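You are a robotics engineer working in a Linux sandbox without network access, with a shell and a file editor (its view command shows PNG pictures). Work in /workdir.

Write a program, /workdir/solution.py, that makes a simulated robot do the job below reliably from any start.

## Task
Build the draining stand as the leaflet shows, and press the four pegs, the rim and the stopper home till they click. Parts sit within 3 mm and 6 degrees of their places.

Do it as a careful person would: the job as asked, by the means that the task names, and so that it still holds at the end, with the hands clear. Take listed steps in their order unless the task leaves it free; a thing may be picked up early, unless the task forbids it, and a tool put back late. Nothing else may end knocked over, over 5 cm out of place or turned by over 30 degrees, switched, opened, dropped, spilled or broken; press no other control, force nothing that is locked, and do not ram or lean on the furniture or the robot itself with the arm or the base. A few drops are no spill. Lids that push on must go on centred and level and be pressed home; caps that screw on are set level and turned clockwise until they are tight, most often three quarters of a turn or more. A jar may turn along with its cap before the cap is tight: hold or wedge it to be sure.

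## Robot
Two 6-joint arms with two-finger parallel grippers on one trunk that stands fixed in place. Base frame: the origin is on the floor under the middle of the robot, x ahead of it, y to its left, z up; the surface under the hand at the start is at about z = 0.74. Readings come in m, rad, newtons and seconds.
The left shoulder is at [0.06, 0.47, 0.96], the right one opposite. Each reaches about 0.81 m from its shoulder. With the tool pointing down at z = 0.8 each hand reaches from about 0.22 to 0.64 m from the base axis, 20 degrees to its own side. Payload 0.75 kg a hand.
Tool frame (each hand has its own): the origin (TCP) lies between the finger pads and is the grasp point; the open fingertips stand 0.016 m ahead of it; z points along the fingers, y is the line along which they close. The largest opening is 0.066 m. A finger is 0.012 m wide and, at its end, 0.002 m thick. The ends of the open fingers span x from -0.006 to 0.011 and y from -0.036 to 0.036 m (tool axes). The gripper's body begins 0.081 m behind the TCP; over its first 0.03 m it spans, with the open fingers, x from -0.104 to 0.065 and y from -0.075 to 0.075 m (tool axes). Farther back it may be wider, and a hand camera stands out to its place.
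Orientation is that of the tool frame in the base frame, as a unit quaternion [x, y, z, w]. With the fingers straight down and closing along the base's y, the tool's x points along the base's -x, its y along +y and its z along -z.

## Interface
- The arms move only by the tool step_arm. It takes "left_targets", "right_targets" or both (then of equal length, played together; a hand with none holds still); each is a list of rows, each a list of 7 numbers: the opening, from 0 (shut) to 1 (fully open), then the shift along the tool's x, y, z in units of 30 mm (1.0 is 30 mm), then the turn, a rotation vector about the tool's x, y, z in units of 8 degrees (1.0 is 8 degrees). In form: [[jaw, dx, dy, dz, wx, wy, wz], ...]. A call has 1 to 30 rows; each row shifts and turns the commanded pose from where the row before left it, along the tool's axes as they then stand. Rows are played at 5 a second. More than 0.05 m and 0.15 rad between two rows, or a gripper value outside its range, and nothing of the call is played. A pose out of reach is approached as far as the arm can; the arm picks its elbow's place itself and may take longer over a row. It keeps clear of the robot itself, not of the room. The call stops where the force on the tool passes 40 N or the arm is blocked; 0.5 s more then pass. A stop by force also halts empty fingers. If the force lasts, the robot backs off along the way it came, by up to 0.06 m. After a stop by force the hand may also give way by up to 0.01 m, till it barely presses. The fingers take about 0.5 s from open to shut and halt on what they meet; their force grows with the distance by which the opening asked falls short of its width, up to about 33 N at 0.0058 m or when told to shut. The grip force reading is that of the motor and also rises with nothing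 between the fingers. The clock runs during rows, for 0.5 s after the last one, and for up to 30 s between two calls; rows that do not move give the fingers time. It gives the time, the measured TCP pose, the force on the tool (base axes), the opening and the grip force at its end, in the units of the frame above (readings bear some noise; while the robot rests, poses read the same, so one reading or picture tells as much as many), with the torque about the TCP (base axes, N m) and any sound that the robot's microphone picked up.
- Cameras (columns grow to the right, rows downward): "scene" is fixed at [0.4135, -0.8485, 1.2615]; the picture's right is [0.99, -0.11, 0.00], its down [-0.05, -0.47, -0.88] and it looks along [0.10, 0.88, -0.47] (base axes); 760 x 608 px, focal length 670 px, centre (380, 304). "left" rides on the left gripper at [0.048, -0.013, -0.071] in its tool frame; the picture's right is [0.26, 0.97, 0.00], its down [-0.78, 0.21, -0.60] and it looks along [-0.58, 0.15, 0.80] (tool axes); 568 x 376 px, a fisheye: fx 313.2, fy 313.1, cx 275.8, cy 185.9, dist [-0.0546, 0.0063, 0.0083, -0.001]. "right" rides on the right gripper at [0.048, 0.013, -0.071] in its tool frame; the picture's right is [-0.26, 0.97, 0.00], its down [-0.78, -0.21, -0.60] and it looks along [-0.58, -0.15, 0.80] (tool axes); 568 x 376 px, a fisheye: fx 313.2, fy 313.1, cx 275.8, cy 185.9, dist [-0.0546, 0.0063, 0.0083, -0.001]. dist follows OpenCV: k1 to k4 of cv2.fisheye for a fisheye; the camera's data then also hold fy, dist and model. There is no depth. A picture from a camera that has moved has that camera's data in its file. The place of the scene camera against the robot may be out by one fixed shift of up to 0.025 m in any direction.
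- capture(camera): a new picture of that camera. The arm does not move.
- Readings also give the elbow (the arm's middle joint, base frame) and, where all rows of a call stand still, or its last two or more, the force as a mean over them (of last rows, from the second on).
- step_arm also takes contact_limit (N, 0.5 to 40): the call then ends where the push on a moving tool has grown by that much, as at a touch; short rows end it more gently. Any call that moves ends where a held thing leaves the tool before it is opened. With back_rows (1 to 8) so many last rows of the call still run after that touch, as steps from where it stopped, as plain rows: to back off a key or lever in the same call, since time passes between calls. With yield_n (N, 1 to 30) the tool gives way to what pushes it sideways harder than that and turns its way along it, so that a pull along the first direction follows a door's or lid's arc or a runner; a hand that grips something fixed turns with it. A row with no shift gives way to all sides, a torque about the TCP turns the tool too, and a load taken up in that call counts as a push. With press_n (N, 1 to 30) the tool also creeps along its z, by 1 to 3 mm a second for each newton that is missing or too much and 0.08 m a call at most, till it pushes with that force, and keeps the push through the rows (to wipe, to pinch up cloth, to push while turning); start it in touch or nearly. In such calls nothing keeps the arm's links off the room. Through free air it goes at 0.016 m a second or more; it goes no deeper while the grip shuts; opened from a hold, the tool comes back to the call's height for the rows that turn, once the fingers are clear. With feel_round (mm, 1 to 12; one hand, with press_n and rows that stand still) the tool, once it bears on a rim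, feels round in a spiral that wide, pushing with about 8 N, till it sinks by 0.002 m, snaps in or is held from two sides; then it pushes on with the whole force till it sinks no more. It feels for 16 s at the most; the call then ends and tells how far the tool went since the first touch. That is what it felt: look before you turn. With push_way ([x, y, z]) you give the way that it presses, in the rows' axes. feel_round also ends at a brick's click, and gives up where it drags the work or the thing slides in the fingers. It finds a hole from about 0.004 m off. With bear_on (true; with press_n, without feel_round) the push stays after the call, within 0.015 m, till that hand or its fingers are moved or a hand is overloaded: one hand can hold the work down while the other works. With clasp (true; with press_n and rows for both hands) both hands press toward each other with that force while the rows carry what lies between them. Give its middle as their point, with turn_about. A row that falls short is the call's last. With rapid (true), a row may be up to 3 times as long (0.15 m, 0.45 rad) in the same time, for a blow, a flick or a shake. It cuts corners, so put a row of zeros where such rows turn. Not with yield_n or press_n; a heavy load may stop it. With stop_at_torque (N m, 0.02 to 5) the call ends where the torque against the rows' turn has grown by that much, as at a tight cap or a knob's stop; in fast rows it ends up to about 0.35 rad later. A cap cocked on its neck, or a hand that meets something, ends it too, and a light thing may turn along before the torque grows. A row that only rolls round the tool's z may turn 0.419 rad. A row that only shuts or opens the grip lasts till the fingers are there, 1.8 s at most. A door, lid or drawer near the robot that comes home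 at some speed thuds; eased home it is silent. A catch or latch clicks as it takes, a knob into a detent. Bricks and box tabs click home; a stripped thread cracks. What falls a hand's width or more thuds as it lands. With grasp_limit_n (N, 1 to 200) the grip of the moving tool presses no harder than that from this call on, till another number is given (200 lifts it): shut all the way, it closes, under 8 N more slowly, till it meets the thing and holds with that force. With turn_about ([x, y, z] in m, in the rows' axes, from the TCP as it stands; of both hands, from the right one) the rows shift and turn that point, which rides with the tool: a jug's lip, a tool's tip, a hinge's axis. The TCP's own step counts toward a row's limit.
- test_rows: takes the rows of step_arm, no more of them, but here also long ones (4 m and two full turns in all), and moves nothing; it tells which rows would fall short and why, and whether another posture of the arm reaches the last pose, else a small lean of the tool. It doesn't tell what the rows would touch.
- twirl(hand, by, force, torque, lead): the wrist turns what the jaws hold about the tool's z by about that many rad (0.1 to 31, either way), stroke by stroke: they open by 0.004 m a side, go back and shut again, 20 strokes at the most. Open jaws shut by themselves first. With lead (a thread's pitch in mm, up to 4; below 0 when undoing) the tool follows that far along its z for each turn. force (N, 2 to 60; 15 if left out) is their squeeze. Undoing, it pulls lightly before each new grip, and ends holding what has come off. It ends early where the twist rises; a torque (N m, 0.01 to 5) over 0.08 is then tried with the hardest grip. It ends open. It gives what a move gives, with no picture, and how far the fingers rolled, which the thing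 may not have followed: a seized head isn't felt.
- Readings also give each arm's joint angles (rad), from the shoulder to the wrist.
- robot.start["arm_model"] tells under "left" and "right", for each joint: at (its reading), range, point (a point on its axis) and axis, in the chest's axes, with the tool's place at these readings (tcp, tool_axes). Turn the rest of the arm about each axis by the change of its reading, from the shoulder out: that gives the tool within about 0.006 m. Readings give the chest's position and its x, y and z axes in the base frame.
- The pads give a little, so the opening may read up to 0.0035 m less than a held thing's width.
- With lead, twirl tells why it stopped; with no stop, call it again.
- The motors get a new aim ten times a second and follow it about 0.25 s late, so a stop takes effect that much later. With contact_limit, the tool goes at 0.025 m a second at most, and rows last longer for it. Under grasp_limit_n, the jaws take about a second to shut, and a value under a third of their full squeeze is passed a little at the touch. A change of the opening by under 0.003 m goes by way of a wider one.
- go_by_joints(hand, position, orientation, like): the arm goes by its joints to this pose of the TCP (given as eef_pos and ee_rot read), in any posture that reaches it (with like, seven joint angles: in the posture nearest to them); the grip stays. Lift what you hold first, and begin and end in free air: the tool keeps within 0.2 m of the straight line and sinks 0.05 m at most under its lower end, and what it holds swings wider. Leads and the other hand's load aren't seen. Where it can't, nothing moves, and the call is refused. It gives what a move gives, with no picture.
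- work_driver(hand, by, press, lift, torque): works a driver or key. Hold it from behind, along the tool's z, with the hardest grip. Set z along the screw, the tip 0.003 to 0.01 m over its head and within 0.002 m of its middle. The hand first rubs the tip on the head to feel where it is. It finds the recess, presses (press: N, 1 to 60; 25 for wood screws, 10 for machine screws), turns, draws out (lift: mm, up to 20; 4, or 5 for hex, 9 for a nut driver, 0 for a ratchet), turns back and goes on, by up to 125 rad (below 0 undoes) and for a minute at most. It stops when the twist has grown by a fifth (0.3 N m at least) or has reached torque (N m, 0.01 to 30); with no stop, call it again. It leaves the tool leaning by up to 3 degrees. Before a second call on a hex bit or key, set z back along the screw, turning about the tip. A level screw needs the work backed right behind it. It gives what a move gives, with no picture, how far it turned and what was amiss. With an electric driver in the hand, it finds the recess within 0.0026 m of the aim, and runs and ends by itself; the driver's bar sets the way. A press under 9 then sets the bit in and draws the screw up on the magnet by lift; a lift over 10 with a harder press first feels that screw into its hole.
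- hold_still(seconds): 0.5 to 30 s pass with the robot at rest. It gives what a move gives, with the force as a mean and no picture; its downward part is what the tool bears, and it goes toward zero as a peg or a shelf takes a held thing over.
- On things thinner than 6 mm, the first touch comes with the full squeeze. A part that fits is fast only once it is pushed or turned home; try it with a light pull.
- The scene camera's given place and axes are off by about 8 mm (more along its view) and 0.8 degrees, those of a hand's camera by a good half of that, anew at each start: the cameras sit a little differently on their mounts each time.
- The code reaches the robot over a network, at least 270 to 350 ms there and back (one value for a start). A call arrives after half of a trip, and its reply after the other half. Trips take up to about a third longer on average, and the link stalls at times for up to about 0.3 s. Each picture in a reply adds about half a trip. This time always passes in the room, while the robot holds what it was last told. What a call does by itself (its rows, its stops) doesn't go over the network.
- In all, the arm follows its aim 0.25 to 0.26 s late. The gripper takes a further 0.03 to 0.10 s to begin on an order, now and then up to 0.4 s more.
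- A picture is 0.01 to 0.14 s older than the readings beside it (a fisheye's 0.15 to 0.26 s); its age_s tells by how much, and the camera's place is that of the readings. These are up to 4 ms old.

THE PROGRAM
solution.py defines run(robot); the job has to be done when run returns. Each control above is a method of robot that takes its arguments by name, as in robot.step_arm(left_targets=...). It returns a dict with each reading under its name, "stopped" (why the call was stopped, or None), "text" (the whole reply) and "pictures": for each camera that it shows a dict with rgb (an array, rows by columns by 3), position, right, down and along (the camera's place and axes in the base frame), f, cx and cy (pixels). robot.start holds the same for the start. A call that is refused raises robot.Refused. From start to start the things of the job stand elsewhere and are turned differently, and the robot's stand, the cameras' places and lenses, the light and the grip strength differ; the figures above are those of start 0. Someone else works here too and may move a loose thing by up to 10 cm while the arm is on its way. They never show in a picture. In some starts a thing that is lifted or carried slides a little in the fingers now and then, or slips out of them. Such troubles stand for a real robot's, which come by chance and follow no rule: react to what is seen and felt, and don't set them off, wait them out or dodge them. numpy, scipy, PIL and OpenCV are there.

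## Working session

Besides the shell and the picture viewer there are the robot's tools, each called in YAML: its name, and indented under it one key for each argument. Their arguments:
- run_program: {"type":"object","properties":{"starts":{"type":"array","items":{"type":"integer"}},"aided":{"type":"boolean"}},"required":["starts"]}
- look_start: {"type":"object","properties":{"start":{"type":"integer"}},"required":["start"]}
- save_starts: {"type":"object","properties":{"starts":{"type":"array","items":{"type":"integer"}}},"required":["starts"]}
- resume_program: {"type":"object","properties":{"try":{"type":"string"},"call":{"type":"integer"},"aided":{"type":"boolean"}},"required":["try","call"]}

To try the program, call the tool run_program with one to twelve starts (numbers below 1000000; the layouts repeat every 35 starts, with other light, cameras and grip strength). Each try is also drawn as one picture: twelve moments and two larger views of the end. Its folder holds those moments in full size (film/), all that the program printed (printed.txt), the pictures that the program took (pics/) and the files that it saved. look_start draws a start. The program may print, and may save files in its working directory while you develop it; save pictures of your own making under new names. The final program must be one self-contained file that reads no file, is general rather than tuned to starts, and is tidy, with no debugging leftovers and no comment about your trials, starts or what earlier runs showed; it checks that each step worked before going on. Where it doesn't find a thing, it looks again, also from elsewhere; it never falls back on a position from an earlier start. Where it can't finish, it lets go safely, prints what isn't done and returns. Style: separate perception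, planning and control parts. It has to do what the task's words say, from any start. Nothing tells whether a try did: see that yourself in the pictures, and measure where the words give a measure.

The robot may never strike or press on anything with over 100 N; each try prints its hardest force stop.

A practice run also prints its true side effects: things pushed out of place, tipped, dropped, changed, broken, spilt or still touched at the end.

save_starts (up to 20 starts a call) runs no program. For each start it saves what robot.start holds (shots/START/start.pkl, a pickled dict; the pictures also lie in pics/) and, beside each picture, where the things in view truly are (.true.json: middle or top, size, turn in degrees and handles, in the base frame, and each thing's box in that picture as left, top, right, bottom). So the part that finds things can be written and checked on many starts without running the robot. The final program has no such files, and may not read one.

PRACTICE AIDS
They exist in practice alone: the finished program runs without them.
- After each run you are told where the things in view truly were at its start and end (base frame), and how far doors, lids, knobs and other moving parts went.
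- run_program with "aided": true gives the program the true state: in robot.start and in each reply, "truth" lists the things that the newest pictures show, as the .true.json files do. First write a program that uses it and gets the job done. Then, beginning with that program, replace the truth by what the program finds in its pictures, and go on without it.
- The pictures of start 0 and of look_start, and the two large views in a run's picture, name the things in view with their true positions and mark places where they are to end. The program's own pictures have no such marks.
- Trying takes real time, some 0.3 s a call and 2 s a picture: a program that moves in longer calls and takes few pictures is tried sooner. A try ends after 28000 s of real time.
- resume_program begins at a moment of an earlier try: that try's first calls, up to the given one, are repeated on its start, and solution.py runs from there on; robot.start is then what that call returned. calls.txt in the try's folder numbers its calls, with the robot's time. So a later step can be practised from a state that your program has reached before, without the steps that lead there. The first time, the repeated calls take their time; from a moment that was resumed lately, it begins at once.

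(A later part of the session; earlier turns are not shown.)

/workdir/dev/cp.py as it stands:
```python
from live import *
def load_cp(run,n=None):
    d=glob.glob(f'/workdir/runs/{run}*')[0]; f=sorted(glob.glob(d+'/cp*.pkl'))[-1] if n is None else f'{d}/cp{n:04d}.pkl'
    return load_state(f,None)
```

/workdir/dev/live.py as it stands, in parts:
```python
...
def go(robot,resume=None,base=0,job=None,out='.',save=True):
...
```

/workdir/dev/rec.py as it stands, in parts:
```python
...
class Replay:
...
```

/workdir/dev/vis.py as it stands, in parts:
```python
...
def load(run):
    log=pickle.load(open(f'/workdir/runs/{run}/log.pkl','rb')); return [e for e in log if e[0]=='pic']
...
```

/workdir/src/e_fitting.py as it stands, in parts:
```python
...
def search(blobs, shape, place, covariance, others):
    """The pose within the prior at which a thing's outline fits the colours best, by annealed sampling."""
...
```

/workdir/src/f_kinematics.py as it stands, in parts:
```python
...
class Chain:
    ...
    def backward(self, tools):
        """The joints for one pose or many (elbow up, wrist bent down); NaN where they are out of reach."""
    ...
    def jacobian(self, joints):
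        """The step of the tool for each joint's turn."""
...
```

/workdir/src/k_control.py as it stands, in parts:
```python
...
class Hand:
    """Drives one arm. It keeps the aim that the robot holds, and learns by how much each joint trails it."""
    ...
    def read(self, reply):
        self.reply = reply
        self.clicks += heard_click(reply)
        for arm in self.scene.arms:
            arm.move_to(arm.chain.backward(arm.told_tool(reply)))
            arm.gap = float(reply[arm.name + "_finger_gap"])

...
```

```bash
cd /workdir; cat runs/011_start8/say.txt | cut -c1-170
```

```text
34 base shift [-100.13    0.      0.  ]
34  aside peg bar to [437.95 440.54 740.  ] yaw 0
34  pick peg bar left cost 0.0 (0, 0, 11) lean 0 gap 45
39    settle [-0.01  0.29  0.33] [-0.03 -0.16  0.02]
40    gripped 27.2 of 28 F 29.8
42    held 0.91 off [-0.96 -0.11  0.55] [ 0.62 -0.19  0.15] gap 27.2
51  pick base left cost 0.3 (0, -97.5, 12.5) lean 10 gap 21
56    settle [ 0.1   0.12 -1.02] [ 0.22 -0.09  0.16]
57    gripped 4.3 of 4 F 29.6
65    hauled True [428.12  22.15 752.43] -88.7
65 == checkpoint rail real 100 cpu 22
65  pick rail left cost 0.5 (0, 0, 10) lean 20 gap 39
70    settle [-0.45 -1.17  0.95] [-0.23 -0.03 -0.29]
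71    settle [ 0.65 -1.57  0.32] [-0.06  0.12 -0.18]
72    settle [ 0.46 -1.1  -0.59] [-0.08 -0.11  0.19]
73    gripped 21.4 of 22 F 30.1
75    held 0.90 off [-1.6   0.17 -0.79] [-0.8  -0.21  0.58] gap 21.4
77    watch 0.10 -> 0.72
80    over [np.float64(0.93), np.float64(0.61)]: miss 2.90 h 27.1 tilt 1.4 F [ 0.1  0.  -0.1] gap 21.4 clicks 0
81    down: miss 2.54 h 22.8 tilt 0.2 F [ 7.1 -6.3 -0.3] gap 21.4 clicks 0
83    look: miss 0.81 h 22.8 tilt 1.0 F [ 7.1 -6.3 -0.3] gap 21.4 clicks 0
84    align: miss 1.86 h 16.5 tilt 0.3 F [-9.6  7.3  0.8] gap 21.4 clicks 0
85    align: miss 1.08 h 17.2 tilt 0.2 F [-5.5  4.4 -2.3] gap 21.4 clicks 0
86    align: miss 1.95 h 15.3 tilt 0.4 F [-2.1  1.3 -1.8] gap 21.4 clicks 0
87    align: miss 1.38 h 15.1 tilt 0.4 F [ 3.3 -2.  -0.1] gap 21.4 clicks 0
88    enter: miss 1.25 h 8.3 tilt 0.1 F [-13.3   7.8   3. ] gap 21.4 clicks 0
89    home: miss 0.47 h 1.2 tilt 0.1 F [-1.2  0.5 16.4] gap 21.4 clicks 0
95    left [np.float64(0.85), np.float64(0.86)] rel [-34.58  72.     7.1 ]: miss 1.04 h 1.3 tilt 0.2 F [-3.8  2.4 -0.5] gap 66.0 clicks 0
95 == checkpoint rail real 165 cpu 25
95  pick rail left cost 0.0 (0, 0, 10) lean 0 gap 39
101    settle [-1.12  0.98  0.5 ] [ 0.16 -0.05 -0.04]
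102    settle [-1.29 -0.43 -0.2 ] [-0.08  0.18 -0.2 ]
103    settle [-0.99 -0.43 -0.09] [-0.08  0.18 -0.04]
104    gripped 21.1 of 22 F 30.4
106    held 0.90 off [-1.03  0.03 -0.06] [ 0.19 -0.15  0.03] gap 21.1
108    watch 0.00 -> 0.79
111    over [np.float64(0.9), np.float64(0.74)]: miss 4.98 h 26.4 tilt 1.1 F [-1.8  2.6 -1.1] gap 21.1 clicks 0
112    down: miss 2.41 h 20.8 tilt 0.4 F [ 4.1 -3.7 -1.8] gap 21.1 clicks 0
114    look: miss 3.35 h 21.0 tilt 0.3 F [ 4.1 -3.7 -1.8] gap 21.1 clicks 0
115    align: miss 2.59 h 20.3 tilt 0.4 F [ 7.8 -9.4  1. ] gap 21.1 clicks 0
116    align: miss 2.74 h 12.8 tilt 0.7 F [-2.6  3.2 -0.8] gap 21.1 clicks 0
117    align: miss 1.96 h 13.3 tilt 0.1 F [ 11.8 -12.4  -2.1] gap 21.1 clicks 0
118    align: miss 1.96 h 13.3 tilt 0.5 F [  9.3 -10.3  -3.4] gap 21.1 clicks 0
119    enter: miss 1.43 h 10.0 tilt 0.3 F [-6.4  5.7  2.3] gap 21.1 clicks 0
120    home: miss 1.99 h 1.0 tilt 0.5 F [ 2.3 -1.8 13. ] gap 21.1 clicks 0
126    left [np.float64(0.81), np.float64(0.88)] rel [-34.8    2.15   6.52]: miss 1.28 h 1.0 tilt 0.4 F [ 4.1 -4.2  0.1] gap 66.2 clicks 0
126 == checkpoint hoop real 231 cpu 28
126  pick hoop left cost 0.9 (0, 0, 86) lean 31 gap 25
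132    settle [-0.63  0.21  0.08] [ 0.01  0.02 -0.11]
133    gripped 7.0 of 8 F 30.2
135    held 0.84 off [-0.2   0.83 -0.49] [-0.34 -0.6  -0.35] gap 7.0
137    watch 0.00 -> 0.66
140    over [np.float64(0.64), np.float64(0.97)]: miss 3.86 h 26.5 tilt 0.5 F [  7.6 -12.3   0.7] gap 7.0 clicks 0
141    down: miss 2.64 h 21.9 tilt 0.3 F [-0.2  1.4 -2.1] gap 7.0 clicks 0
143    look: miss 4.71 h 23.4 tilt 0.5 F [-0.2  1.4 -2.1] gap 7.0 clicks 0
144    align: miss 1.33 h 22.0 tilt 0.3 F [ 2.  -3.8  0.2] gap 7.0 clicks 0
145    align: miss 0.21 h 16.3 tilt 0.2 F [ 1.2 -3.1  1.3] gap 7.0 clicks 0
146    enter: miss 1.66 h 5.3 tilt 0.3 F [ 2.2 -4.5  3.7] gap 7.0 clicks 0
147    home: miss 3.35 h -3.4 tilt 0.7 F [-3.7  4.1 12.2] gap 7.0 clicks 0
153    left [np.float64(0.93), np.float64(0.87)] rel [34.69 37.37  7.36]: miss 1.90 h -2.4 tilt 0.6 F [ 2.7 -4.8  1.4] gap 66.0 clicks 0
153 == checkpoint hoop real 298 cpu 32
153  pick hoop left cost 0.5 (0, 0, 86) lean 31 gap 25
158    settle [-0.07 -0.24  0.31] [-0.02 -0.14 -0.05]
159    gripped 7.1 of 8 F 30.5
161    held 0.67 off [-1.43  0.84 -0.95] [-0.48 -0.86 -0.54] gap 7.1
162    watch 0.22 -> 0.55
165    over [np.float64(0.71), None]: miss 5.71 h 30.2 tilt 1.0 F [-1.7  2.6 -1.1] gap 7.1 clicks 0
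166    down: miss 0.82 h 19.1 tilt 0.5 F [-3.7  6.1 -3.4] gap 7.1 clicks 0
168    look: miss 3.52 h 22.0 tilt 1.3 F [-3.7  6.1 -3.4] gap 7.1 clicks 0
169    align: miss 1.57 h 18.3 tilt 0.2 F [-4.   4.9 -1. ] gap 7.1 clicks 0
170    align: miss 0.87 h 16.5 tilt 0.2 F [-2.7  3.3 -1.2] gap 7.1 clicks 0
171    align: miss 0.71 h 17.3 tilt 0.2 F [-2.6  2.2 -1.4] gap 7.1 clicks 0
172    align: miss 0.73 h 14.8 tilt 0.2 F [-4.1  5.6 -1.3] gap 7.1 clicks 0
173    enter: miss 1.53 h 7.6 tilt 0.1 F [ 1.1 -3.6  4.4] gap 7.1 clicks 0
174    home: miss 3.39 h -3.1 tilt 0.6 F [-3.9  5.2 12. ] gap 7.1 clicks 0
180    left [np.float64(0.97), np.float64(0.89)] rel [ 7.14 37.96  5.94]: miss 1.95 h -3.6 tilt 0.9 F [-1.2  2.4 -0.5] gap 65.2 clicks 0
180 == checkpoint hoop real 358 cpu 35
180  pick hoop left cost 0.2 (0, 0, 86) lean 21 gap 25
186    settle [-0.42 -0.16  0.39] [-0.09  0.15 -0.12]
187    gripped 6.8 of 8 F 29.4
189    held 0.76 off [-0.67  0.33  1.03] [-0.08 -0.58  0.11] gap 6.8
190    watch 0.08 -> 0.62
194    over [np.float64(0.76), np.float64(0.98)]: miss 2.77 h 32.1 tilt 0.2 F [-3.5  4.8 -1.4] gap 6.8 clicks 0
195    down: miss 1.43 h 20.8 tilt 0.3 F [-6.2  9.2 -0.7] gap 6.8 clicks 0
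197    look: miss 1.27 h 20.7 tilt 0.3 F [-6.2  9.2 -0.7] gap 6.8 clicks 0
198    align: miss 0.57 h 16.9 tilt 0.1 F [ 10.6 -13.5   0.3] gap 6.8 clicks 0
199    enter: miss 1.90 h 7.2 tilt 0.4 F [-1.1  1.   3. ] gap 6.8 clicks 0
200    home: miss 2.66 h -2.1 tilt 0.5 F [-4.9  8.6 10.9] gap 6.8 clicks 0
206    left [np.float64(0.92), np.float64(0.73)] rel [-20.91  36.67   7.63]: miss 1.39 h -2.3 tilt 0.2 F [-2.   2.6 -1.2] gap 65.1 clicks 0
206 == checkpoint hoop real 424 cpu 38
206  pick hoop left cost 0.1 (0, 0, 86) lean 10 gap 25
211    settle [-1.07  0.38  0.21] [ 0.13  0.07 -0.17]
212    settle [-0.1  -0.62 -0.87] [-0.12 -0.04  0.04]
213    gripped 6.7 of 8 F 30.0
215    held 0.90 off [-0.3   1.54 -0.59] [-1.02  0.08  0.55] gap 6.7
216    watch 0.31 -> 0.55
219    over [np.float64(0.87), np.float64(0.96)]: miss 4.37 h 32.1 tilt 1.0 F [ 0.6 -0.7  1.3] gap 6.7 clicks 0
220    down: miss 2.68 h 21.7 tilt 0.5 F [ 2.6 -1.7  1.5] gap 6.7 clicks 0
222    look: miss 2.17 h 21.9 tilt 0.5 F [ 2.6 -1.7  1.5] gap 6.7 clicks 0
223    align: miss 0.60 h 17.0 tilt 0.1 F [-2.9  4.7 -1.4] gap 6.7 clicks 0
224    align: miss 2.27 h 16.2 tilt 0.5 F [ 0.8  0.1 -2.8] gap 6.7 clicks 0
225    align: miss 1.11 h 17.8 tilt 0.1 F [-0.6 -0.2 -2.7] gap 6.7 clicks 0
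226    align: miss 1.58 h 16.7 tilt 0.3 F [-8.5  8.  -3.4] gap 6.7 clicks 0
227    enter: miss 1.60 h 6.7 tilt 0.2 F [ 2.2 -1.6  4.2] gap 6.7 clicks 0
228    home: miss 2.47 h -2.4 tilt 0.5 F [-2.   2.6 12.1] gap 6.7 clicks 0
234    left [np.float64(1.0), np.float64(0.83)] rel [-47.91  37.03   7.78]: miss 0.56 h -1.9 tilt 0.6 F [-1.4  1.5 -0.9] gap 65.5 clicks 0
234 == checkpoint hoop real 481 cpu 41
234  pick hoop left cost 0.0 (0, 0, 86) lean 10 gap 25
239    settle [-1.27  0.06 -0.15] [0.02 0.09 0.01]
240    settle [-0.38 -0.74 -0.35] [-0.08  0.09 -0.11]
241    gripped 6.7 of 8 F 30.0
243    held 0.86 off [0.01 0.57 0.  ] [-0.36  0.2   0.3 ] gap 6.7
244    watch 0.21 -> 0.62
248    over [np.float64(0.83), np.float64(0.98)]: miss 4.28 h 32.0 tilt 1.0 F [-2.4  3.2 -1.7] gap 6.7 clicks 0
249    down: miss 0.82 h 20.8 tilt 0.2 F [ 4.7 -5.   0.7] gap 6.7 clicks 0
251    look: miss 0.89 h 20.7 tilt 0.3 F [ 4.7 -5.   0.7] gap 6.7 clicks 0
252    align: miss 1.06 h 19.2 tilt 0.3 F [-7.2  7.  -3.3] gap 6.7 clicks 0
253    align: miss 0.55 h 15.5 tilt 0.1 F [-1.3  0.7 -1.2] gap 6.7 clicks 0
254    enter: miss 0.66 h 7.7 tilt 0.1 F [ 3.  -3.   3.8] gap 6.7 clicks 0
255    home: miss 1.78 h -2.6 tilt 0.4 F [ 3.4 -4.7 13.3] gap 6.7 clicks 0
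261    left [np.float64(0.98), np.float64(0.83)] rel [-76.65  37.26   7.64]: miss 1.23 h -2.2 tilt 0.3 F [ 7.5 -6.9  0.9] gap 65.3 clicks 0
261 == checkpoint hoop real 545 cpu 44
261  pick hoop left cost 0.0 (0, 0, 86) lean 0 gap 25
266    settle [-0.32 -0.66 -1.32] [0.09 0.1  0.04]
267    settle [-0.23 -0.72  0.7 ] [-0.35  0.1  -0.07]
268    settle [-1.34  0.47 -0.41] [ 0.1   0.22 -0.07]
269    gripped 7.1 of 8 F 29.6
271    held 0.99 off [-2.59 -0.82  0.16] [ 0.49 -0.86  0.49] gap 7.1
272    watch 0.37 -> 0.66
275    over [np.float64(1.0), np.float64(0.98)]: miss 3.84 h 33.4 tilt 0.3 F [ 1.3 -1.   0.3] gap 7.1 clicks 0
276    down: miss 1.21 h 21.3 tilt 0.3 F [-8.3  6.8 -2.9] gap 7.1 clicks 0
278    look: miss 1.10 h 21.6 tilt 0.2 F [-8.3  6.8 -2.9] gap 7.1 clicks 0
279    align: miss 1.65 h 16.8 tilt 0.2 F [ 8.2 -7.2  1.8] gap 7.1 clicks 0
280    align: miss 2.04 h 16.5 tilt 0.4 F [ 8.9 -6.8  0. ] gap 7.1 clicks 0
281    align: miss 1.11 h 18.7 tilt 0.2 F [-10.5   8.5  -2.6] gap 7.1 clicks 0
282    align: miss 1.21 h 15.5 tilt 0.1 F [-5.   4.6 -1.9] gap 7.1 clicks 0
283    enter: miss 0.72 h 8.7 tilt 0.1 F [ 2.4 -3.2  5.4] gap 7.1 clicks 0
284    home: miss 1.80 h -3.2 tilt 0.4 F [ 6.7 -5.4 12.4] gap 7.1 clicks 0
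290    left [np.float64(0.97), np.float64(0.87)] rel [-104.45   36.92    7.52]: miss 0.92 h -2.4 tilt 0.2 F [ 0.7 -0.8 -0.1] gap 65.6 clicks 0
290 base shift [-0.  0.  0.]
290 == checkpoint grid real 597 cpu 46
290  pick grid right cost 0.7 (0, 0, 7.3) lean 10 gap 66
295    settle [-1.48  1.18 -0.12] [0.18 0.25 0.15]
296    settle [1.14 0.17 0.44] [ 0.27 -0.27  0.03]
297    settle [-0.32  0.77  0.21] [-0.07  0.18 -0.02]
298    gripped 47.0 of 49 F 29.8
300    held 0.74 off [-1.53 -0.29  1.47] [ 0.46 -1.14  0.  ] gap 47.0
301    watch 0.00 -> 0.59
305    over [np.float64(0.63), np.float64(0.75)]: miss 2.11 h 28.6 tilt 0.2 F [2.8 2.3 1.7] gap 47.0 clicks 0
306    down: miss 1.95 h 19.5 tilt 0.5 F [-6.8 -8.   1. ] gap 47.0 clicks 0
308    look: miss 1.94 h 20.0 tilt 0.5 F [-6.8 -8.   1. ] gap 47.0 clicks 0
309    align: miss 0.20 h 17.2 tilt 0.2 F [4.8 4.1 1.4] gap 47.0 clicks 0
310    enter: miss 0.58 h 12.3 tilt 0.1 F [-2.4 -3.5  7.3] gap 47.0 clicks 0
316    left [np.float64(0.79), np.float64(0.69)] rel [103.9   44.88   6.71]: miss 0.30 h 0.7 tilt 0.1 F [ 3.6  3.6 -3.7] gap 66.1 clicks 0
316 == checkpoint sleeve real 644 cpu 49
316  pick sleeve right cost 0.1 (0, 0, 72) lean 10 gap 66
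322    settle [-1.04 -0.17 -0.86] [ 0.02  0.14 -0.04]
323    settle [-0.34 -0.08 -0.08] [ 0.01 -0.01  0.13]
324    gripped 56.0 of 57 F 29.8
326    held 0.62 off [0.79 0.3  1.  ] [-0.35 -0.21  0.22] gap 56.0
329    watch 0.00 -> 0.57
332    over [np.float64(0.49), np.float64(0.95)]: miss 2.38 h 31.6 tilt 0.2 F [-8.9 -9.3 -2.5] gap 56.0 clicks 0
333    down: miss 1.63 h 20.6 tilt 0.3 F [ -9.3 -10.3  -2.1] gap 56.0 clicks 0
335    look: miss 1.35 h 20.9 tilt 0.2 F [ -9.3 -10.3  -2.1] gap 56.0 clicks 0
336    align: miss 0.96 h 17.6 tilt 0.1 F [-0.1 -0.5  0.4] gap 56.0 clicks 0
337    align: miss 1.36 h 12.8 tilt 0.2 F [ 3.7  3.8 -3.5] gap 56.0 clicks 0
338    align: miss 0.70 h 16.9 tilt 0.2 F [10.8  9.9 -1.1] gap 56.0 clicks 0
339    align: miss 0.86 h 14.5 tilt 0.1 F [11.3 11.5 -0.6] gap 56.0 clicks 0
340    enter: miss 0.98 h 10.3 tilt 0.2 F [0.7 0.2 4. ] gap 56.0 clicks 0
341    home: miss 0.44 h -0.5 tilt 0.2 F [ 3.  4. 15.] gap 56.0 clicks 0
347    left [np.float64(0.88), np.float64(0.58)] rel [104.1   44.4    6.18]: miss 0.22 h 0.2 tilt 0.3 F [ 8.3  8.3 -0.8] gap 64.8 clicks 0
347 == checkpoint rim real 714 cpu 52
347  pick rim right cost 0.0 (0, 0, 13) lean 8 gap 66
352    settle [0.21 0.49 0.41] [0.06 0.   0.02]
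353    gripped 56.6 of 57.6 F 29.7
355    held 0.77 off [ 1.59 -0.67 -2.71] [ 2.4   3.38 -0.4 ] gap 56.6
358    over [np.float64(0.62), np.float64(0.63)]: miss 4.50 h 23.0 tilt 0.2 F [-6.3 -6.5 -1.9] gap 56.6 clicks 0
359    down: miss 2.43 h 18.2 tilt 0.4 F [ -9.1 -10.5  -1.9] gap 56.6 clicks 0
361    look: miss 1.97 h 18.8 tilt 0.3 F [ -9.1 -10.5  -1.9] gap 56.6 clicks 0
362    align: miss 1.08 h 9.9 tilt 0.4 F [-2.3 -2.  -0.8] gap 56.6 clicks 0
363    align: miss 0.21 h 8.7 tilt 0.1 F [-2.3 -2.  -4.8] gap 56.6 clicks 0
364    enter: miss 1.53 h 2.6 tilt 0.5 F [1.6 1.5 6.1] gap 56.6 clicks 0
365    home: miss 0.88 h 1.2 tilt 0.2 F [ 4.8  4.5 15.6] gap 56.6 clicks 0
366    press 10: miss 0.97 h 0.7 tilt 0.2 F [-1.8 -2.2 23.4] gap 56.6 clicks 0
367    press 17: miss 8.76 h -24.6 tilt 3.0 F [ 2.9  4.7 19.7] gap 55.6 clicks 0
368    press 24: miss 13.07 h -23.9 tilt 3.6 F [-0.3  0.9 19.3] gap 55.6 clicks 0
369    press 30: miss 39.54 h -69.1 tilt 10.3 F [-0.6  5.4  9.4] gap 34.6 clicks 0
375    left [np.float64(0.0), np.float64(0.0)] rel [120.41   8.82  14.09]: miss 39.47 h -68.9 tilt 10.3 F [ 7.8  7.4 -1.9] gap 65.6 clicks 0
375 == checkpoint stopper real 793 cpu 54
375  pick stopper right cost 0.0 (0, 0, 12) lean 0 gap 41
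380    settle [-0.92 -0.38 -0.12] [-0.01  0.21  0.08]
381    gripped 22.8 of 24 F 30.0
383    held 0.97 off [-1.79 -0.15  0.5 ] [ 0.1  -0.87  0.09] gap 22.8
384    watch 0.00 -> 0.68
388    over [np.float64(1.0), np.float64(0.86)]: miss 0.82 h 25.5 tilt 1.5 F [ 2.1  1.1 -0.9] gap 22.8 clicks 0
389    down: miss 0.13 h 19.5 tilt 0.3 F [-7.4 -8.4  0.2] gap 22.8 clicks 0
391    look: miss 0.66 h 20.0 tilt 0.6 F [-7.4 -8.4  0.2] gap 22.8 clicks 0
392    align: miss 1.73 h 14.7 tilt 0.2 F [-1.7 -2.9 -0.3] gap 22.8 clicks 0
393    align: miss 0.50 h 14.7 tilt 0.1 F [ 3.3  4.3 -1.6] gap 22.8 clicks 0
394    enter: miss 0.61 h 9.0 tilt 0.1 F [-2.6 -4.1  5.5] gap 22.8 clicks 0
395    home: miss 0.64 h -1.2 tilt 0.1 F [ 5.8  6.4 14.9] gap 22.8 clicks 0
396    press 10: miss 0.45 h -1.0 tilt 0.1 F [6.6 9.2 6.5] gap 22.8 clicks 0
397    press 17: miss 0.49 h -1.4 tilt 0.2 F [ 8.8 13.6 17.4] gap 22.8 clicks 0
398    press 24: miss 0.40 h -1.6 tilt 0.3 F [ 2.1  5.  27.4] gap 22.8 clicks 0
399    press 30: miss 2.33 h -7.1 tilt 0.3 F [ 4.3 10.1 31. ] gap 22.7 clicks 0
405    left [np.float64(0.68), np.float64(0.48)] rel [103.63 -54.84   0.14]: miss 0.22 h -7.9 tilt 0.5 F [ 7.1  8.3 -2.3] gap 65.7 clicks 0
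405 base shift [-0.  0.  0.]
405 == checkpoint peg bar real 873 cpu 57
405  pick peg bar left cost 0.7 (0, 0, 11) lean 0 gap 37
410    settle [ 0.74 -1.42  6.54] [-0.17 -0.33 -0.44]
411    settle [ 0.94 -1.39  6.45] [-0.28 -0.33 -0.67]
412    settle [ 1.04 -1.3   6.36] [-0.17 -0.44 -0.67]
413    gripped 27.2 of 28 F 30.8
415    held 0.96 off [ 1.3  -0.29  5.61] [ 0.46  0.98 -0.13] gap 27.2
417    watch 0.00 -> 0.51
420    over [np.float64(0.89), np.float64(0.78)]: miss 10.03 h 22.6 tilt 1.2 F [-3.2  7.7 -1.9] gap 27.2 clicks 0
421    down: miss 3.83 h 16.8 tilt 0.6 F [ 2.7 -3.7 -3.5] gap 27.2 clicks 0
423    look: miss 5.27 h 17.2 tilt 0.7 F [ 2.7 -3.7 -3.5] gap 27.2 clicks 0
424    align: miss 2.57 h 15.9 tilt 0.6 F [ 2.6 -3.1 -3.8] gap 27.2 clicks 0
425    align: miss 2.32 h 15.9 tilt 0.4 F [-2.4  3.3 -3.7] gap 27.2 clicks 0
426    align: miss 1.26 h 16.7 tilt 0.1 F [-4.9  5.5 -1.9] gap 27.2 clicks 0
427    align: miss 0.99 h 16.5 tilt 0.2 F [ 3.9 -3.8 -2.6] gap 27.2 clicks 0
428    enter: miss 0.75 h 4.8 tilt 0.2 F [ 1.5 -4.7  3.7] gap 27.2 clicks 0
429    home: miss 0.32 h 0.6 tilt 0.1 F [ 3.2 -5.9 21.1] gap 27.2 clicks 0
435    left [np.float64(0.9), np.float64(0.9)] rel [-34.4  -61.52   6.95]: miss 1.06 h 1.0 tilt 0.1 F [ 1.6 -2.8  0.7] gap 66.1 clicks 0
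435 == checkpoint peg real 950 cpu 61
435  pick peg right cost 0.6 (0, 0, 91) lean 30 gap 31
440    settle [ 0.16 -0.02 -0.04] [-0.1  -0.07 -0.15]
441    gripped 12.6 of 13.8 F 29.5
443    held 0.64 off [ 0.94 -0.36  0.48] [ 0.11  0.68 -0.01] gap 12.6
445    watch 0.08 -> 0.96
448    over [np.float64(0.8), np.float64(0.73)]: miss 1.98 h 30.2 tilt 1.3 F [4.8 9.2 2.7] gap 12.6 clicks 0
449    down: miss 2.01 h 25.3 tilt 0.4 F [-3.4 -8.2  0.7] gap 12.6 clicks 0
451    look: miss 1.87 h 25.6 tilt 0.3 F [-3.4 -8.2  0.7] gap 12.6 clicks 0
452    align: miss 1.52 h 22.1 tilt 0.6 F [-0.6 -0.7  1.6] gap 12.6 clicks 0
453    align: miss 1.02 h 18.0 tilt 0.2 F [0.1 1.3 1. ] gap 12.6 clicks 0
454    align: miss 1.67 h 16.5 tilt 0.4 F [ 7.3 12.9 -0.8] gap 12.6 clicks 0
455    align: miss 1.87 h 16.7 tilt 0.2 F [ 4.3 11.8  0.3] gap 12.6 clicks 0
456    enter: miss 2.04 h 16.0 tilt 0.5 F [-0.6  0.9  9.3] gap 12.6 clicks 0
457    home: miss 7.71 h 14.6 tilt 2.0 F [-1.9 -3.5 18. ] gap 12.6 clicks 0
458    press 10: miss 3.08 h -1.7 tilt 0.7 F [-4.1 -8.5 22.3] gap 10.7 clicks 0
459    press 17: miss 23.75 h -28.5 tilt 4.7 F [-0.3 -1.7 15.8] gap 10.6 clicks 0
Traceback (most recent call last):
  File "/workdir/dev/live.py", line 30, in go
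    try: (job or Builder.build)(B)
         ~~~~~~~~~~~~~~~~~~~~~~^^^
  File "/workdir/src/l_job.py", line 274, in build
    self.mount(part, place)
    ~~~~~~~~~~^^^^^^^^^^^^^
  File "/workdir/src/l_job.py", line 257, in mount
    self.insert(part, grasp, seat_place)
    ~~~~~~~~~~~^^^^^^^^^^^^^^^^^^^^^^^^^
  File "/workdir/src/l_job.py", line 235, in insert
    hand.glide(tool_at(0), force=-force * EZ)
    ~~~~~~~~~~^^^^^^^^^^^^^^^^^^^^^^^^^^^^^^^
  File "/workdir/src/k_control.py", line 124, in glide
    self.follow(postures, **options)
    ~~~~~~~~~~~^^^^^^^^^^^^^^^^^^^^^
  File "/workdir/src/k_control.py", line 72, in follow
    self.play(chain.forward(np.vstack([aims, ending])), None if gap is None else [gap / OPENING] * (len(aims) + len(ending)))
    ~~~~~~~~~^^^^^^^^^^^^^^^^^^^^^^^^^^^^^^^^^^^^^^^^^^^^^^^^^^^^^^^^^^^^^^^^^^^^^^^^^^^^^^^^^^^^^^^^^^^^^^^^^^^^^^^^^^^^^^^^
  File "/workdir/src/k_control.py", line 53, in play
    raise Setback(f"the {self.arm.name} arm was stopped: {self.reply['stopped']}")
k_control.Setback: the right arm was stopped: stopped in row 9 (right hand): the held thing left the tool; the commanded pose is now the measured one

460 == checkpoint  real 1066 cpu 66
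```

View /workdir/runs/011_start8/film.png

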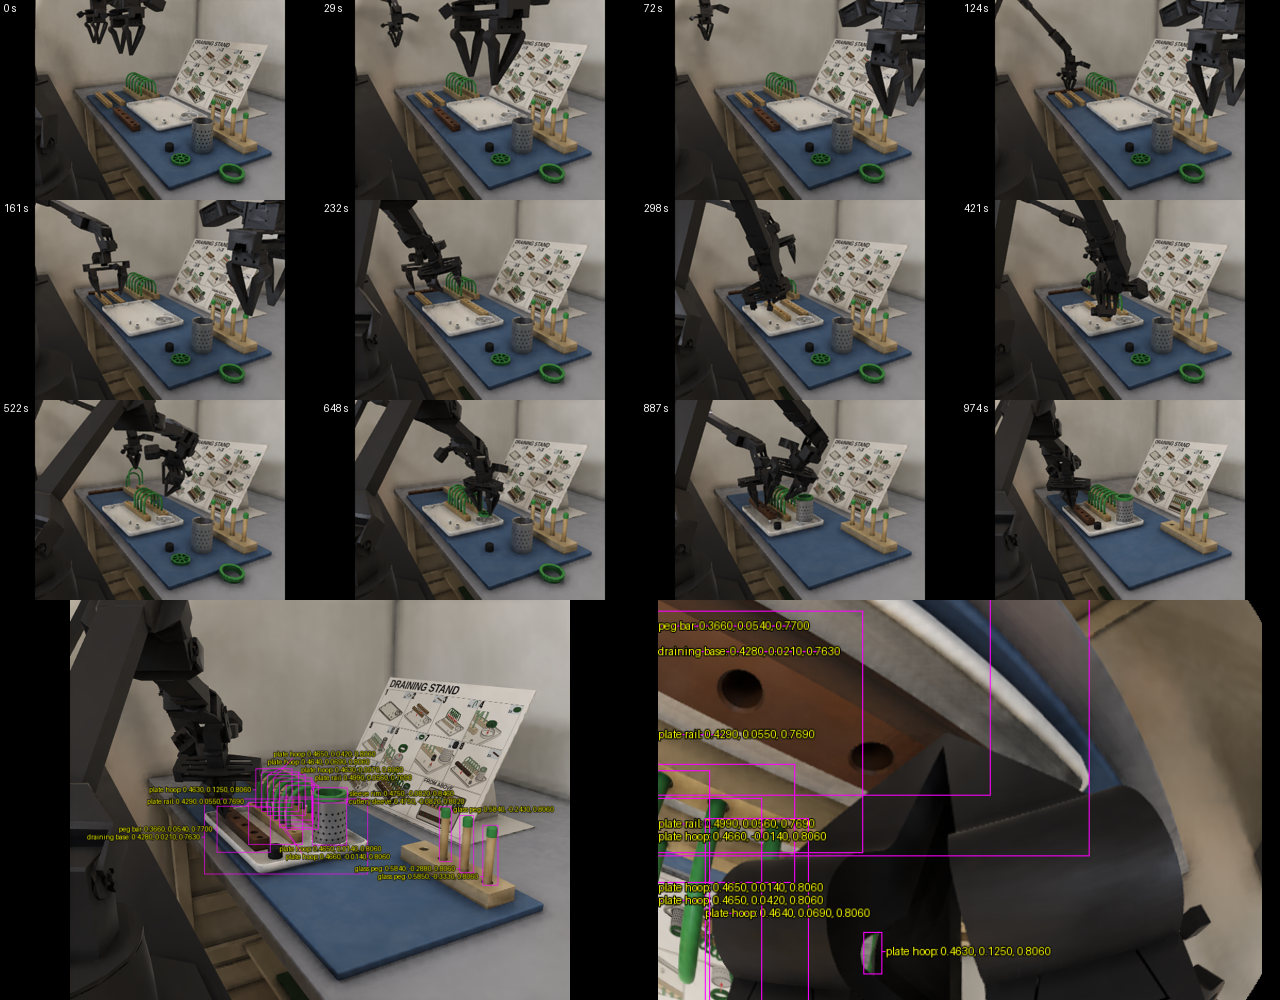

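```bash
cd /workdir/dev; cat > q2.py <<'E'
from cp import *
L=rec.read('/workdir/runs/011_start8/log.pkl')
print(L[366-34][2].keys()); print(L[366-34][2]['text'])
import re
for i,(n,kw,r) in enumerate(L):
    t=r.get('text','')
    ks=[k for k in r if not k.startswith(('left','right','chest')) and k not in('text','pictures','stopped','time_s')]
    m=[l for l in t.split('\n') if re.search('sound|hear|click|thud|snap|micro',l,re.I)]
    if ks and i or m: print(i+34,ks,[r[k] for k in ks] if i else '',m)
E
python3 q2.py | cut -c1-250 | head -70; cat ../runs/011_start8/printed.txt | head; ls ../runs/011_start8/film; tail -2 ../runs/011_start8/calls.txt
```

```text
dict_keys(['stopped', 'text', 'time_s', 'left_eef_pos', 'left_ee_rot', 'left_contact_force', 'left_mean force', 'left_torque', 'left_finger_gap', 'left_grasp_force', 'left_joint angles', 'left_elbow', 'right_eef_pos', 'right_ee_rot', 'right_contact_f
time_s: 771.7
left_eef_pos: [0.5202, 0.0568, 0.8756]
left_ee_rot: [0.657, -0.488, 0.232, 0.525]
left_contact_force: [-0.3, -0.3, 0.4]
left_mean force: [-0.19, 0.19, 0.08]
left_torque: [0.06, -0.04, 0.01]
left_finger_gap: 0.0656
left_grasp_force: 0.1
left_joint angles: [0.429, 0.983, 0.0, 1.049, 1.339, 1.239, 1.698]
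left_elbow: [0.3168, 0.3518, 1.0775]
right_eef_pos: [0.475, -0.0783, 0.863]
right_ee_rot: [-0.108, 0.985, 0.048, 0.122]
right_contact_force: [-1.8, -2.2, 23.4]
right_mean force: [-0.76, -1.89, 22.89]
right_torque: [0.18, -0.1, 0.03]
right_finger_gap: 0.0566
right_grasp_force: 29.6
right_joint angles: [0.784, 0.691, 0.0, 1.21, -0.089, 0.991, 0.602]
right_elbow: [0.228, -0.3045, 1.1527]
right joints allow a turn about the tool's z of: [2.443, -3.665]
chest position: [-0.0003, 0.0001, 0.96]
chest axes: [[1.0, 0.0, 0.0003], [0.0, 1.0, -0.0001], [-0.0003, 0.0001, 1.0]]
36 ['taken'] [''] []
42 ['taken'] [''] []
44 ['taken'] [''] []
51 ['taken'] [''] []
53 ['taken'] [''] []
65 ['taken'] [''] []
67 ['taken'] [''] []
75 ['taken'] [''] []
79 ['taken'] [''] []
80 ['taken'] [''] []
82 ['taken'] [''] []
83 ['taken'] [''] []
94 ['taken'] [''] []
95 ['taken'] [''] []
98 ['taken'] [''] []
106 ['taken'] [''] []
110 ['taken'] [''] []
111 ['taken'] [''] []
113 ['taken'] [''] []
114 ['taken'] [''] []
125 ['taken'] [''] []
126 ['taken'] [''] []
129 ['taken'] [''] []
135 ['taken'] [''] []
139 ['taken'] [''] []
140 ['taken'] [''] []
142 ['taken'] [''] []
143 ['taken'] [''] []
152 ['taken'] [''] []
153 ['taken'] [''] []
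155 ['taken'] [''] []
161 ['taken'] [''] []
164 ['taken'] [''] []
165 ['taken'] [''] []
167 ['taken'] [''] []
168 ['taken'] [''] []
179 ['taken'] [''] []
180 ['taken'] [''] []
183 ['taken'] [''] []
189 ['taken'] [''] []
193 ['taken'] [''] []
194 ['taken'] [''] []
196 ['taken'] [''] []
197 ['taken'] [''] []
205 ['taken'] [''] []
206 ['taken'] [''] []
208 ['taken'] [''] []
CRASH 460 .name} arm was stopped: {self.reply['stopped']}")
k_control.Setback: the right arm was stopped: stopped in row 9 (right hand): the held thing left the tool; the commanded pose is now the measured one

00_0s.png
01_29s.png
02_72s.png
03_124s.png
04_161s.png
05_232s.png
06_298s.png
07_421s.png
08_522s.png
09_648s.png
10_887s.png
11_974s.png
459 970.3 s step_arm
460 973.3 s step_arm
```

```bash
cd /workdir/dev; cat > q2.py <<'E'
from cp import *
L=rec.read(glob.glob(f'/workdir/runs/{sys.argv[1]}*/log.pkl')[0]); base=int(sys.argv[2])
seen_=set()
for i,(n,kw,r) in enumerate(L):
    t=r.get('text','')
    for l in t.split('\n'):
        k=l.split(':')[0]
        if not k.startswith(('left','right','chest','time_s','taken')) and i and n!='capture': print(i+base,l[:200])
        if k not in seen_ and i: seen_.add(k)
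print(seen_)
E
python3 q2.py 011 34| cut -c1-1500 | head -40; cd ..; python3 - <<'E'
from PIL import Image
import glob
print(sorted(glob.glob('/workdir/runs/011_start8/pics/*.png'))[-5:], len(glob.glob('/workdir/runs/011_start8/pics/*.png')))
E
ls runs/011_start8/ov | tr '\n' ' '
```

```text
365 heard: snap
395 heard: snap
460 stopped in row 9 (right hand): the held thing left the tool; the commanded pose is now the measured one
{"left joints allow a turn about the tool's z of", 'left_mean force', 'time_s', 'right_grasp_force', 'heard', 'taken', 'right_torque', 'left_grasp_force', 'right_eef_pos', 'left_joint angles', 'right_contact_force', 'left_torque', "right joints allow a turn about the tool's z of", 'left_contact_force', 'stopped in row 9 (right hand)', 'left_elbow', 'left_finger_gap', 'chest axes', 'chest position', 'right_ee_rot', 'left_eef_pos', 'right_mean force', 'right_elbow', 'left_ee_rot', 'right_finger_gap', 'right_joint angles'}
['/workdir/runs/011_start8/pics/492_right.png', '/workdir/runs/011_start8/pics/497_right.png', '/workdir/runs/011_start8/pics/498_left.png', '/workdir/runs/011_start8/pics/500_right.png', '/workdir/runs/011_start8/pics/501_left.png'] 117
0036.jpg 0042.jpg 0044.jpg 0051.jpg 0053.jpg 0065.jpg 0067.jpg 0075.jpg 0079.jpg 0080.jpg 0082.jpg 0083.jpg 0094.jpg 0095.jpg 0098.jpg 0106.jpg 0110.jpg 0111.jpg 0113.jpg 0114.jpg 0125.jpg 0126.jpg 0129.jpg 0135.jpg 0139.jpg 0140.jpg 0142.jpg 0143.jpg 0152.jpg 0153.jpg 0155.jpg 0161.jpg 0164.jpg 0165.jpg 0167.jpg 0168.jpg 0179.jpg 0180.jpg 0183.jpg 0189.jpg 0193.jpg 0194.jpg 0196.jpg 0197.jpg 0205.jpg 0206.jpg 0208.jpg 0215.jpg 0218.jpg 0219.jpg 0221.jpg 0222.jpg 0233.jpg 0234.jpg 0236.jpg 0243.jpg 0247.jpg 0248.jpg 0250.jpg 0251.jpg 0260.jpg 0261.jpg 0263.jpg 0271.jpg 0274.jpg 0275.jpg 0277.jpg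 0278.jpg 0289.jpg 0290.jpg 0292.jpg 0300.jpg 0304.jpg 0305.jpg 0307.jpg 0308.jpg 0315.jpg 0316.jpg 0319.jpg 0326.jpg 0331.jpg 0332.jpg 0334.jpg 0335.jpg 0346.jpg 0347.jpg 0349.jpg 0355.jpg 0357.jpg 0358.jpg 0360.jpg 0361.jpg 0374.jpg 0375.jpg 0377.jpg 0383.jpg 0387.jpg 0388.jpg 0390.jpg 0391.jpg 0404.jpg 0405.jpg 0407.jpg 0415.jpg 0419.jpg 0420.jpg 0422.jpg 0423.jpg 0434.jpg 0435.jpg 0437.jpg 0443.jpg 0447.jpg 0448.jpg 0450.jpg 0451.jpg 
```

```bash
cd /workdir/dev; cat > q3.py <<'E'
from cp import *
import k_control,live
R=rec.Replay('/workdir/runs/011_start8/log.pkl')
rows=[]
old=Hand.follow
def follow(s,postures,gap=None,force=None):
    a=s.arm; st=a.joints.copy(); aim0=a.chain.backward(s.aim); dr,fr=s.droop.copy(),s.friction.copy()
    old(s,postures,gap,force)
    rows.append(dict(n=R.n+34,arm=a.name,start=st,target=postures[-1],reached=a.joints.copy(),aim0=aim0,aim=a.chain.backward(s.aim),droop=dr,fr=fr,force=force,count=len(postures),J=a.chain.jacobian(a.joints),F=s.reply[a.name+'_contact_force'],T=s.reply[a.name+'_torque'],postures=postures))
Hand.follow=follow
os.makedirs('/tmp/o',exist_ok=True)
live.go(R,resume='/workdir/runs/010_start8/cp0034.pkl',base=34,out='/tmp/o',save=False)
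pickle.dump(rows,open('/tmp/rows.pkl','wb'))
E
python3 q3.py; cat > q4.py <<'E'
import pickle,numpy as np
np.set_printoptions(precision=1,suppress=True,linewidth=220,formatter={'float':lambda x:f'{x:6.1f}'})
for r in pickle.load(open('/tmp/rows.pkl','rb')):
    if (80<r['n']<120 or 215<r['n']<230 or 448<r['n']<457) and r['force'] is None:
        print(r['n'],r['count'],'want',(r['target']-r['start'])*1e3,'err',(r['reached']-r['target'])*1e3,'fr',r['fr'][:3]*1e3,'dr',r['droop'][:3]*1e3,'mm',(r['J']@(r['reached']-r['target']))[:3]*1e3)
E
python3 q4.py
```

```text
CRASH 460 .name} arm was stopped: {self.reply['stopped']}")
k_control.Setback: the right arm was stopped: stopped in row 9 (right hand): the held thing left the tool; the commanded pose is now the measured one

81 1 want [   1.7   -0.7   21.9    0.5  -41.8  -16.9] err [   5.9    0.2   -6.5   -6.7    5.4    8.4] fr [   4.8   18.1    5.7] dr [   0.4  -11.3    5.4] mm [  -1.3   -2.3    1.5]
84 1 want [  -6.5   16.4  -15.9   15.0   12.6   -7.4] err [  -2.1    2.0    1.4   -0.9    1.9   -0.5] fr [   3.9   18.1    6.7] dr [  -2.0  -11.4    8.0] mm [   0.0    1.7   -1.7]
85 1 want [   2.4   -0.6   -0.8    1.2   -3.8    0.1] err [   0.2    1.3   -2.3    0.2   -2.4    1.3] fr [   3.6   17.8    6.9] dr [  -1.2  -12.2    7.4] mm [   0.6   -0.6    0.0]
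86 1 want [  -0.2   -0.5    2.5   -0.0    1.4   -1.6] err [  -0.5    0.0    4.5    0.6    2.7    0.4] fr [   3.6   17.9    6.5] dr [  -1.3  -12.4    8.3] mm [  -1.3    1.2   -1.5]
87 1 want [   0.6    0.7   -4.3   -0.5   -3.6   -0.7] err [   0.9    6.2   -9.0   -7.7    1.9    3.4] fr [   3.6   17.9    5.9] dr [  -1.3  -12.4    6.5] mm [   1.2   -0.1   -1.3]
92 6 want [   0.1  -69.4  -21.2  -16.2   85.8   32.7] err [  -0.2   14.6   -1.6   -1.2    1.2   -0.0] fr [   3.4   16.9    4.8] dr [  -1.6  -14.8   10.1] mm [  -1.3    1.4   -8.3]
97 29 want [-114.4 -625.1 1113.6 -311.9 -317.8 3125.1] err [  -0.4  -16.6   10.5    8.5   -8.7   -6.6] fr [   3.4   19.1    4.8] dr [  -1.6  -20.7   10.7] mm [  -0.8   -0.8    3.6]
99 3 want [   4.0   62.8    5.9  -10.9  -60.0    8.0] err [  -0.2   -6.3    3.0    6.8   -0.4   -5.6] fr [   3.4   21.6    4.8] dr [  -1.6  -14.0    6.5] mm [  -0.6   -0.6    1.6]
100 3 want [  -0.1   45.3    2.4   -7.3  -43.0    5.9] err [   0.4   -1.6    0.7    6.7   -2.0   -5.3] fr [   3.5   22.5    4.8] dr [  -1.5  -11.5    5.3] mm [  -0.2   -1.0    0.4]
101 1 want [  -0.6   25.7    1.4   -6.9  -23.5    5.5] err [   0.7   -4.1    5.6   -4.7   -0.5    3.8] fr [   3.5   22.8    4.8] dr [  -1.5  -10.9    5.3] mm [  -1.2    1.1    0.5]
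102 1 want [  -0.8    4.2   -5.4    4.6    0.6   -3.7] err [   1.2   -0.5    2.1    4.7    0.5   -6.0] fr [   3.5   23.4    4.8] dr [  -1.8   -9.3    3.1] mm [  -1.3   -0.4   -0.2]
103 1 want [  -1.3    0.5   -2.1   -4.7   -0.4    6.0] err [   0.8   -0.2    1.0    4.8    1.2   -3.7] fr [   3.7   23.5    5.1] dr [  -2.3   -9.1    2.2] mm [  -1.0   -0.4   -0.1]
105 5 want [   0.1  -90.4  -12.2    0.4  102.1   -0.5] err [  -0.1   -9.0   -2.4   -2.1    1.2    1.3] fr [   3.9   23.5    5.2] dr [  -2.6   -9.1    1.9] mm [   2.0   -0.8    3.7]
107 18 want [-1053.8 -1194.0  873.4  521.2  796.0 -376.3] err [  -9.7  -12.4   -1.1    5.9   -5.4   -7.8] fr [   3.0   17.9    5.9] dr [   5.6   -6.5   -3.4] mm [   0.6   -0.9    3.1]
108 13 want [ 289.5  568.4 -1049.7    8.4  489.5  301.5] err [  -3.4   15.2   -9.6   -9.8    5.2    8.1] fr [   3.9   22.1    4.9] dr [  -2.6   -5.5    2.8] mm [   2.4    3.0   -5.7]
109 20 want [ 808.4 1058.8 -291.5 1669.2 -1029.0 -2355.5] err [   7.4   -1.3   -5.2  -43.4    1.0   41.3] fr [   1.5   16.1    6.1] dr [   9.5   -1.5   -2.9] mm [  -4.0    2.1    0.2]
112 1 want [   2.1   -6.8   26.5   15.0  -32.6  -11.4] err [  -0.7    1.5   -1.2   -7.5   -1.8    7.2] fr [   3.9   19.8    6.3] dr [  -2.6  -11.6    6.6] mm [   1.7    0.8   -0.5]
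115 1 want [   1.5   -1.5   13.3    4.8   -8.5   -6.1] err [  -1.5   -0.8   -5.9   -4.0    0.7   -0.8] fr [   4.0   20.1    6.5] dr [  -2.3  -12.2    7.1] mm [   2.3   -0.2    2.1]
116 1 want [   1.4    2.3    6.5    4.0   -2.7    0.8] err [   0.9    7.6    2.9   -0.8    1.2    3.2] fr [   4.2   19.9    7.4] dr [  -1.8  -11.8    9.5] mm [  -1.9    1.5   -5.0]
117 1 want [  -0.9   -6.8   -2.5    0.7   -2.1   -3.2] err [  -3.2    7.2   -2.6    0.6   -5.2   -1.4] fr [   4.0   18.8    6.9] dr [  -2.1  -14.8    8.4] mm [   1.6    0.7   -3.3]
118 1 want [   3.2   -6.4    2.9   -0.7    4.2    1.4] err [   1.0    4.6    3.2   -5.1   -0.3    4.7] fr [   3.6   19.9    6.5] dr [  -0.8  -17.7    9.4] mm [  -0.8    1.5   -3.4]
216 13 want [ 484.2  216.1 -399.6  -72.2  212.3  519.0] err [  -3.3    8.3  -17.9   -6.3    9.3   -5.2] fr [   2.8   21.3    4.8] dr [  -0.1  -12.2    1.2] mm [   3.6    0.8    0.9]
217 4 want [  61.6  -76.8   35.2 -153.9 -122.5  369.5] err [   1.1   23.7    6.4    1.0   -4.2   -3.9] fr [   1.5   14.7    6.9] dr [   2.9   -5.7    8.4] mm [  -2.8   -1.2  -16.3]
220 2 want [   0.4   14.1    7.7   12.9  -11.6    1.3] err [  -0.3   -0.9    1.1   -8.8   -3.5    5.8] fr [   2.8   20.1    7.4] dr [   0.1  -15.6    8.4] mm [   1.7    0.9    0.4]
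223 1 want [  -0.6    4.5    3.1    8.3   -4.4   -7.1] err [  -0.4    1.9   -0.2    0.3    0.7    4.3] fr [   2.8   20.2    7.3] dr [   0.1  -15.2    7.9] mm [  -0.1    0.3   -1.0]
224 1 want [   0.3   -1.0    1.9   -0.4   -3.4   -4.1] err [   0.4    0.9    2.7   -8.8   -6.3    3.8] fr [   2.8   19.9    7.3] dr [   0.1  -15.9    8.0] mm [   1.4    0.6   -1.0]
225 1 want [  -0.5   -0.5   -1.9    8.8    5.0   -3.7] err [  -0.8    0.5   -5.0   -1.1    2.7    1.8] fr [   2.8   20.1    6.9] dr [   0.1  -16.3    6.9] mm [   0.9   -0.0    1.2]
226 1 want [   0.7   -0.1    5.8    1.1   -4.0   -1.7] err [   0.1    0.3   -2.9   -2.0    7.8   -3.3] fr [   2.8   20.1    6.1] dr [   0.1  -16.3    8.9] mm [  -0.3    0.8    0.6]
449 1 want [  -3.0   29.1  -37.0   18.0   25.9   -9.8] err [   2.1   -6.1    2.6  -11.3    6.7    8.8] fr [   1.6   19.8    5.3] dr [   1.5  -14.1    7.0] mm [  -0.3   -1.3    2.3]
452 1 want [  -2.8   11.0   -1.0    9.1  -12.5   -8.0] err [   2.9   -1.8   -1.8   -9.1   -2.1    1.7] fr [   1.9   20.7    5.7] dr [   0.7  -11.7    5.9] mm [  -0.1    1.1    2.2]
453 1 want [  -2.9    2.7    3.4    9.1   -0.5   -1.6] err [  -0.2    1.5   -0.2    5.2    0.6   -5.2] fr [   2.4   21.0    5.5] dr [  -0.5  -11.0    6.7] mm [  -0.6    0.2   -1.0]
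454 1 want [   0.2   -1.0    1.0   -5.2   -1.9    5.3] err [   2.2    1.5    3.3  -14.2   -1.9   13.6] fr [   2.3   20.8    5.5] dr [  -0.4  -11.6    6.8] mm [   0.3   -0.7   -2.1]
455 1 want [  -2.2   -1.0   -2.5   14.1    0.6  -13.6] err [   1.0   -0.4    4.5    4.5   -2.1   -3.7] fr [   2.3   21.0    5.0] dr [  -0.4  -12.2    5.4] mm [  -1.5    0.0   -1.3]
```

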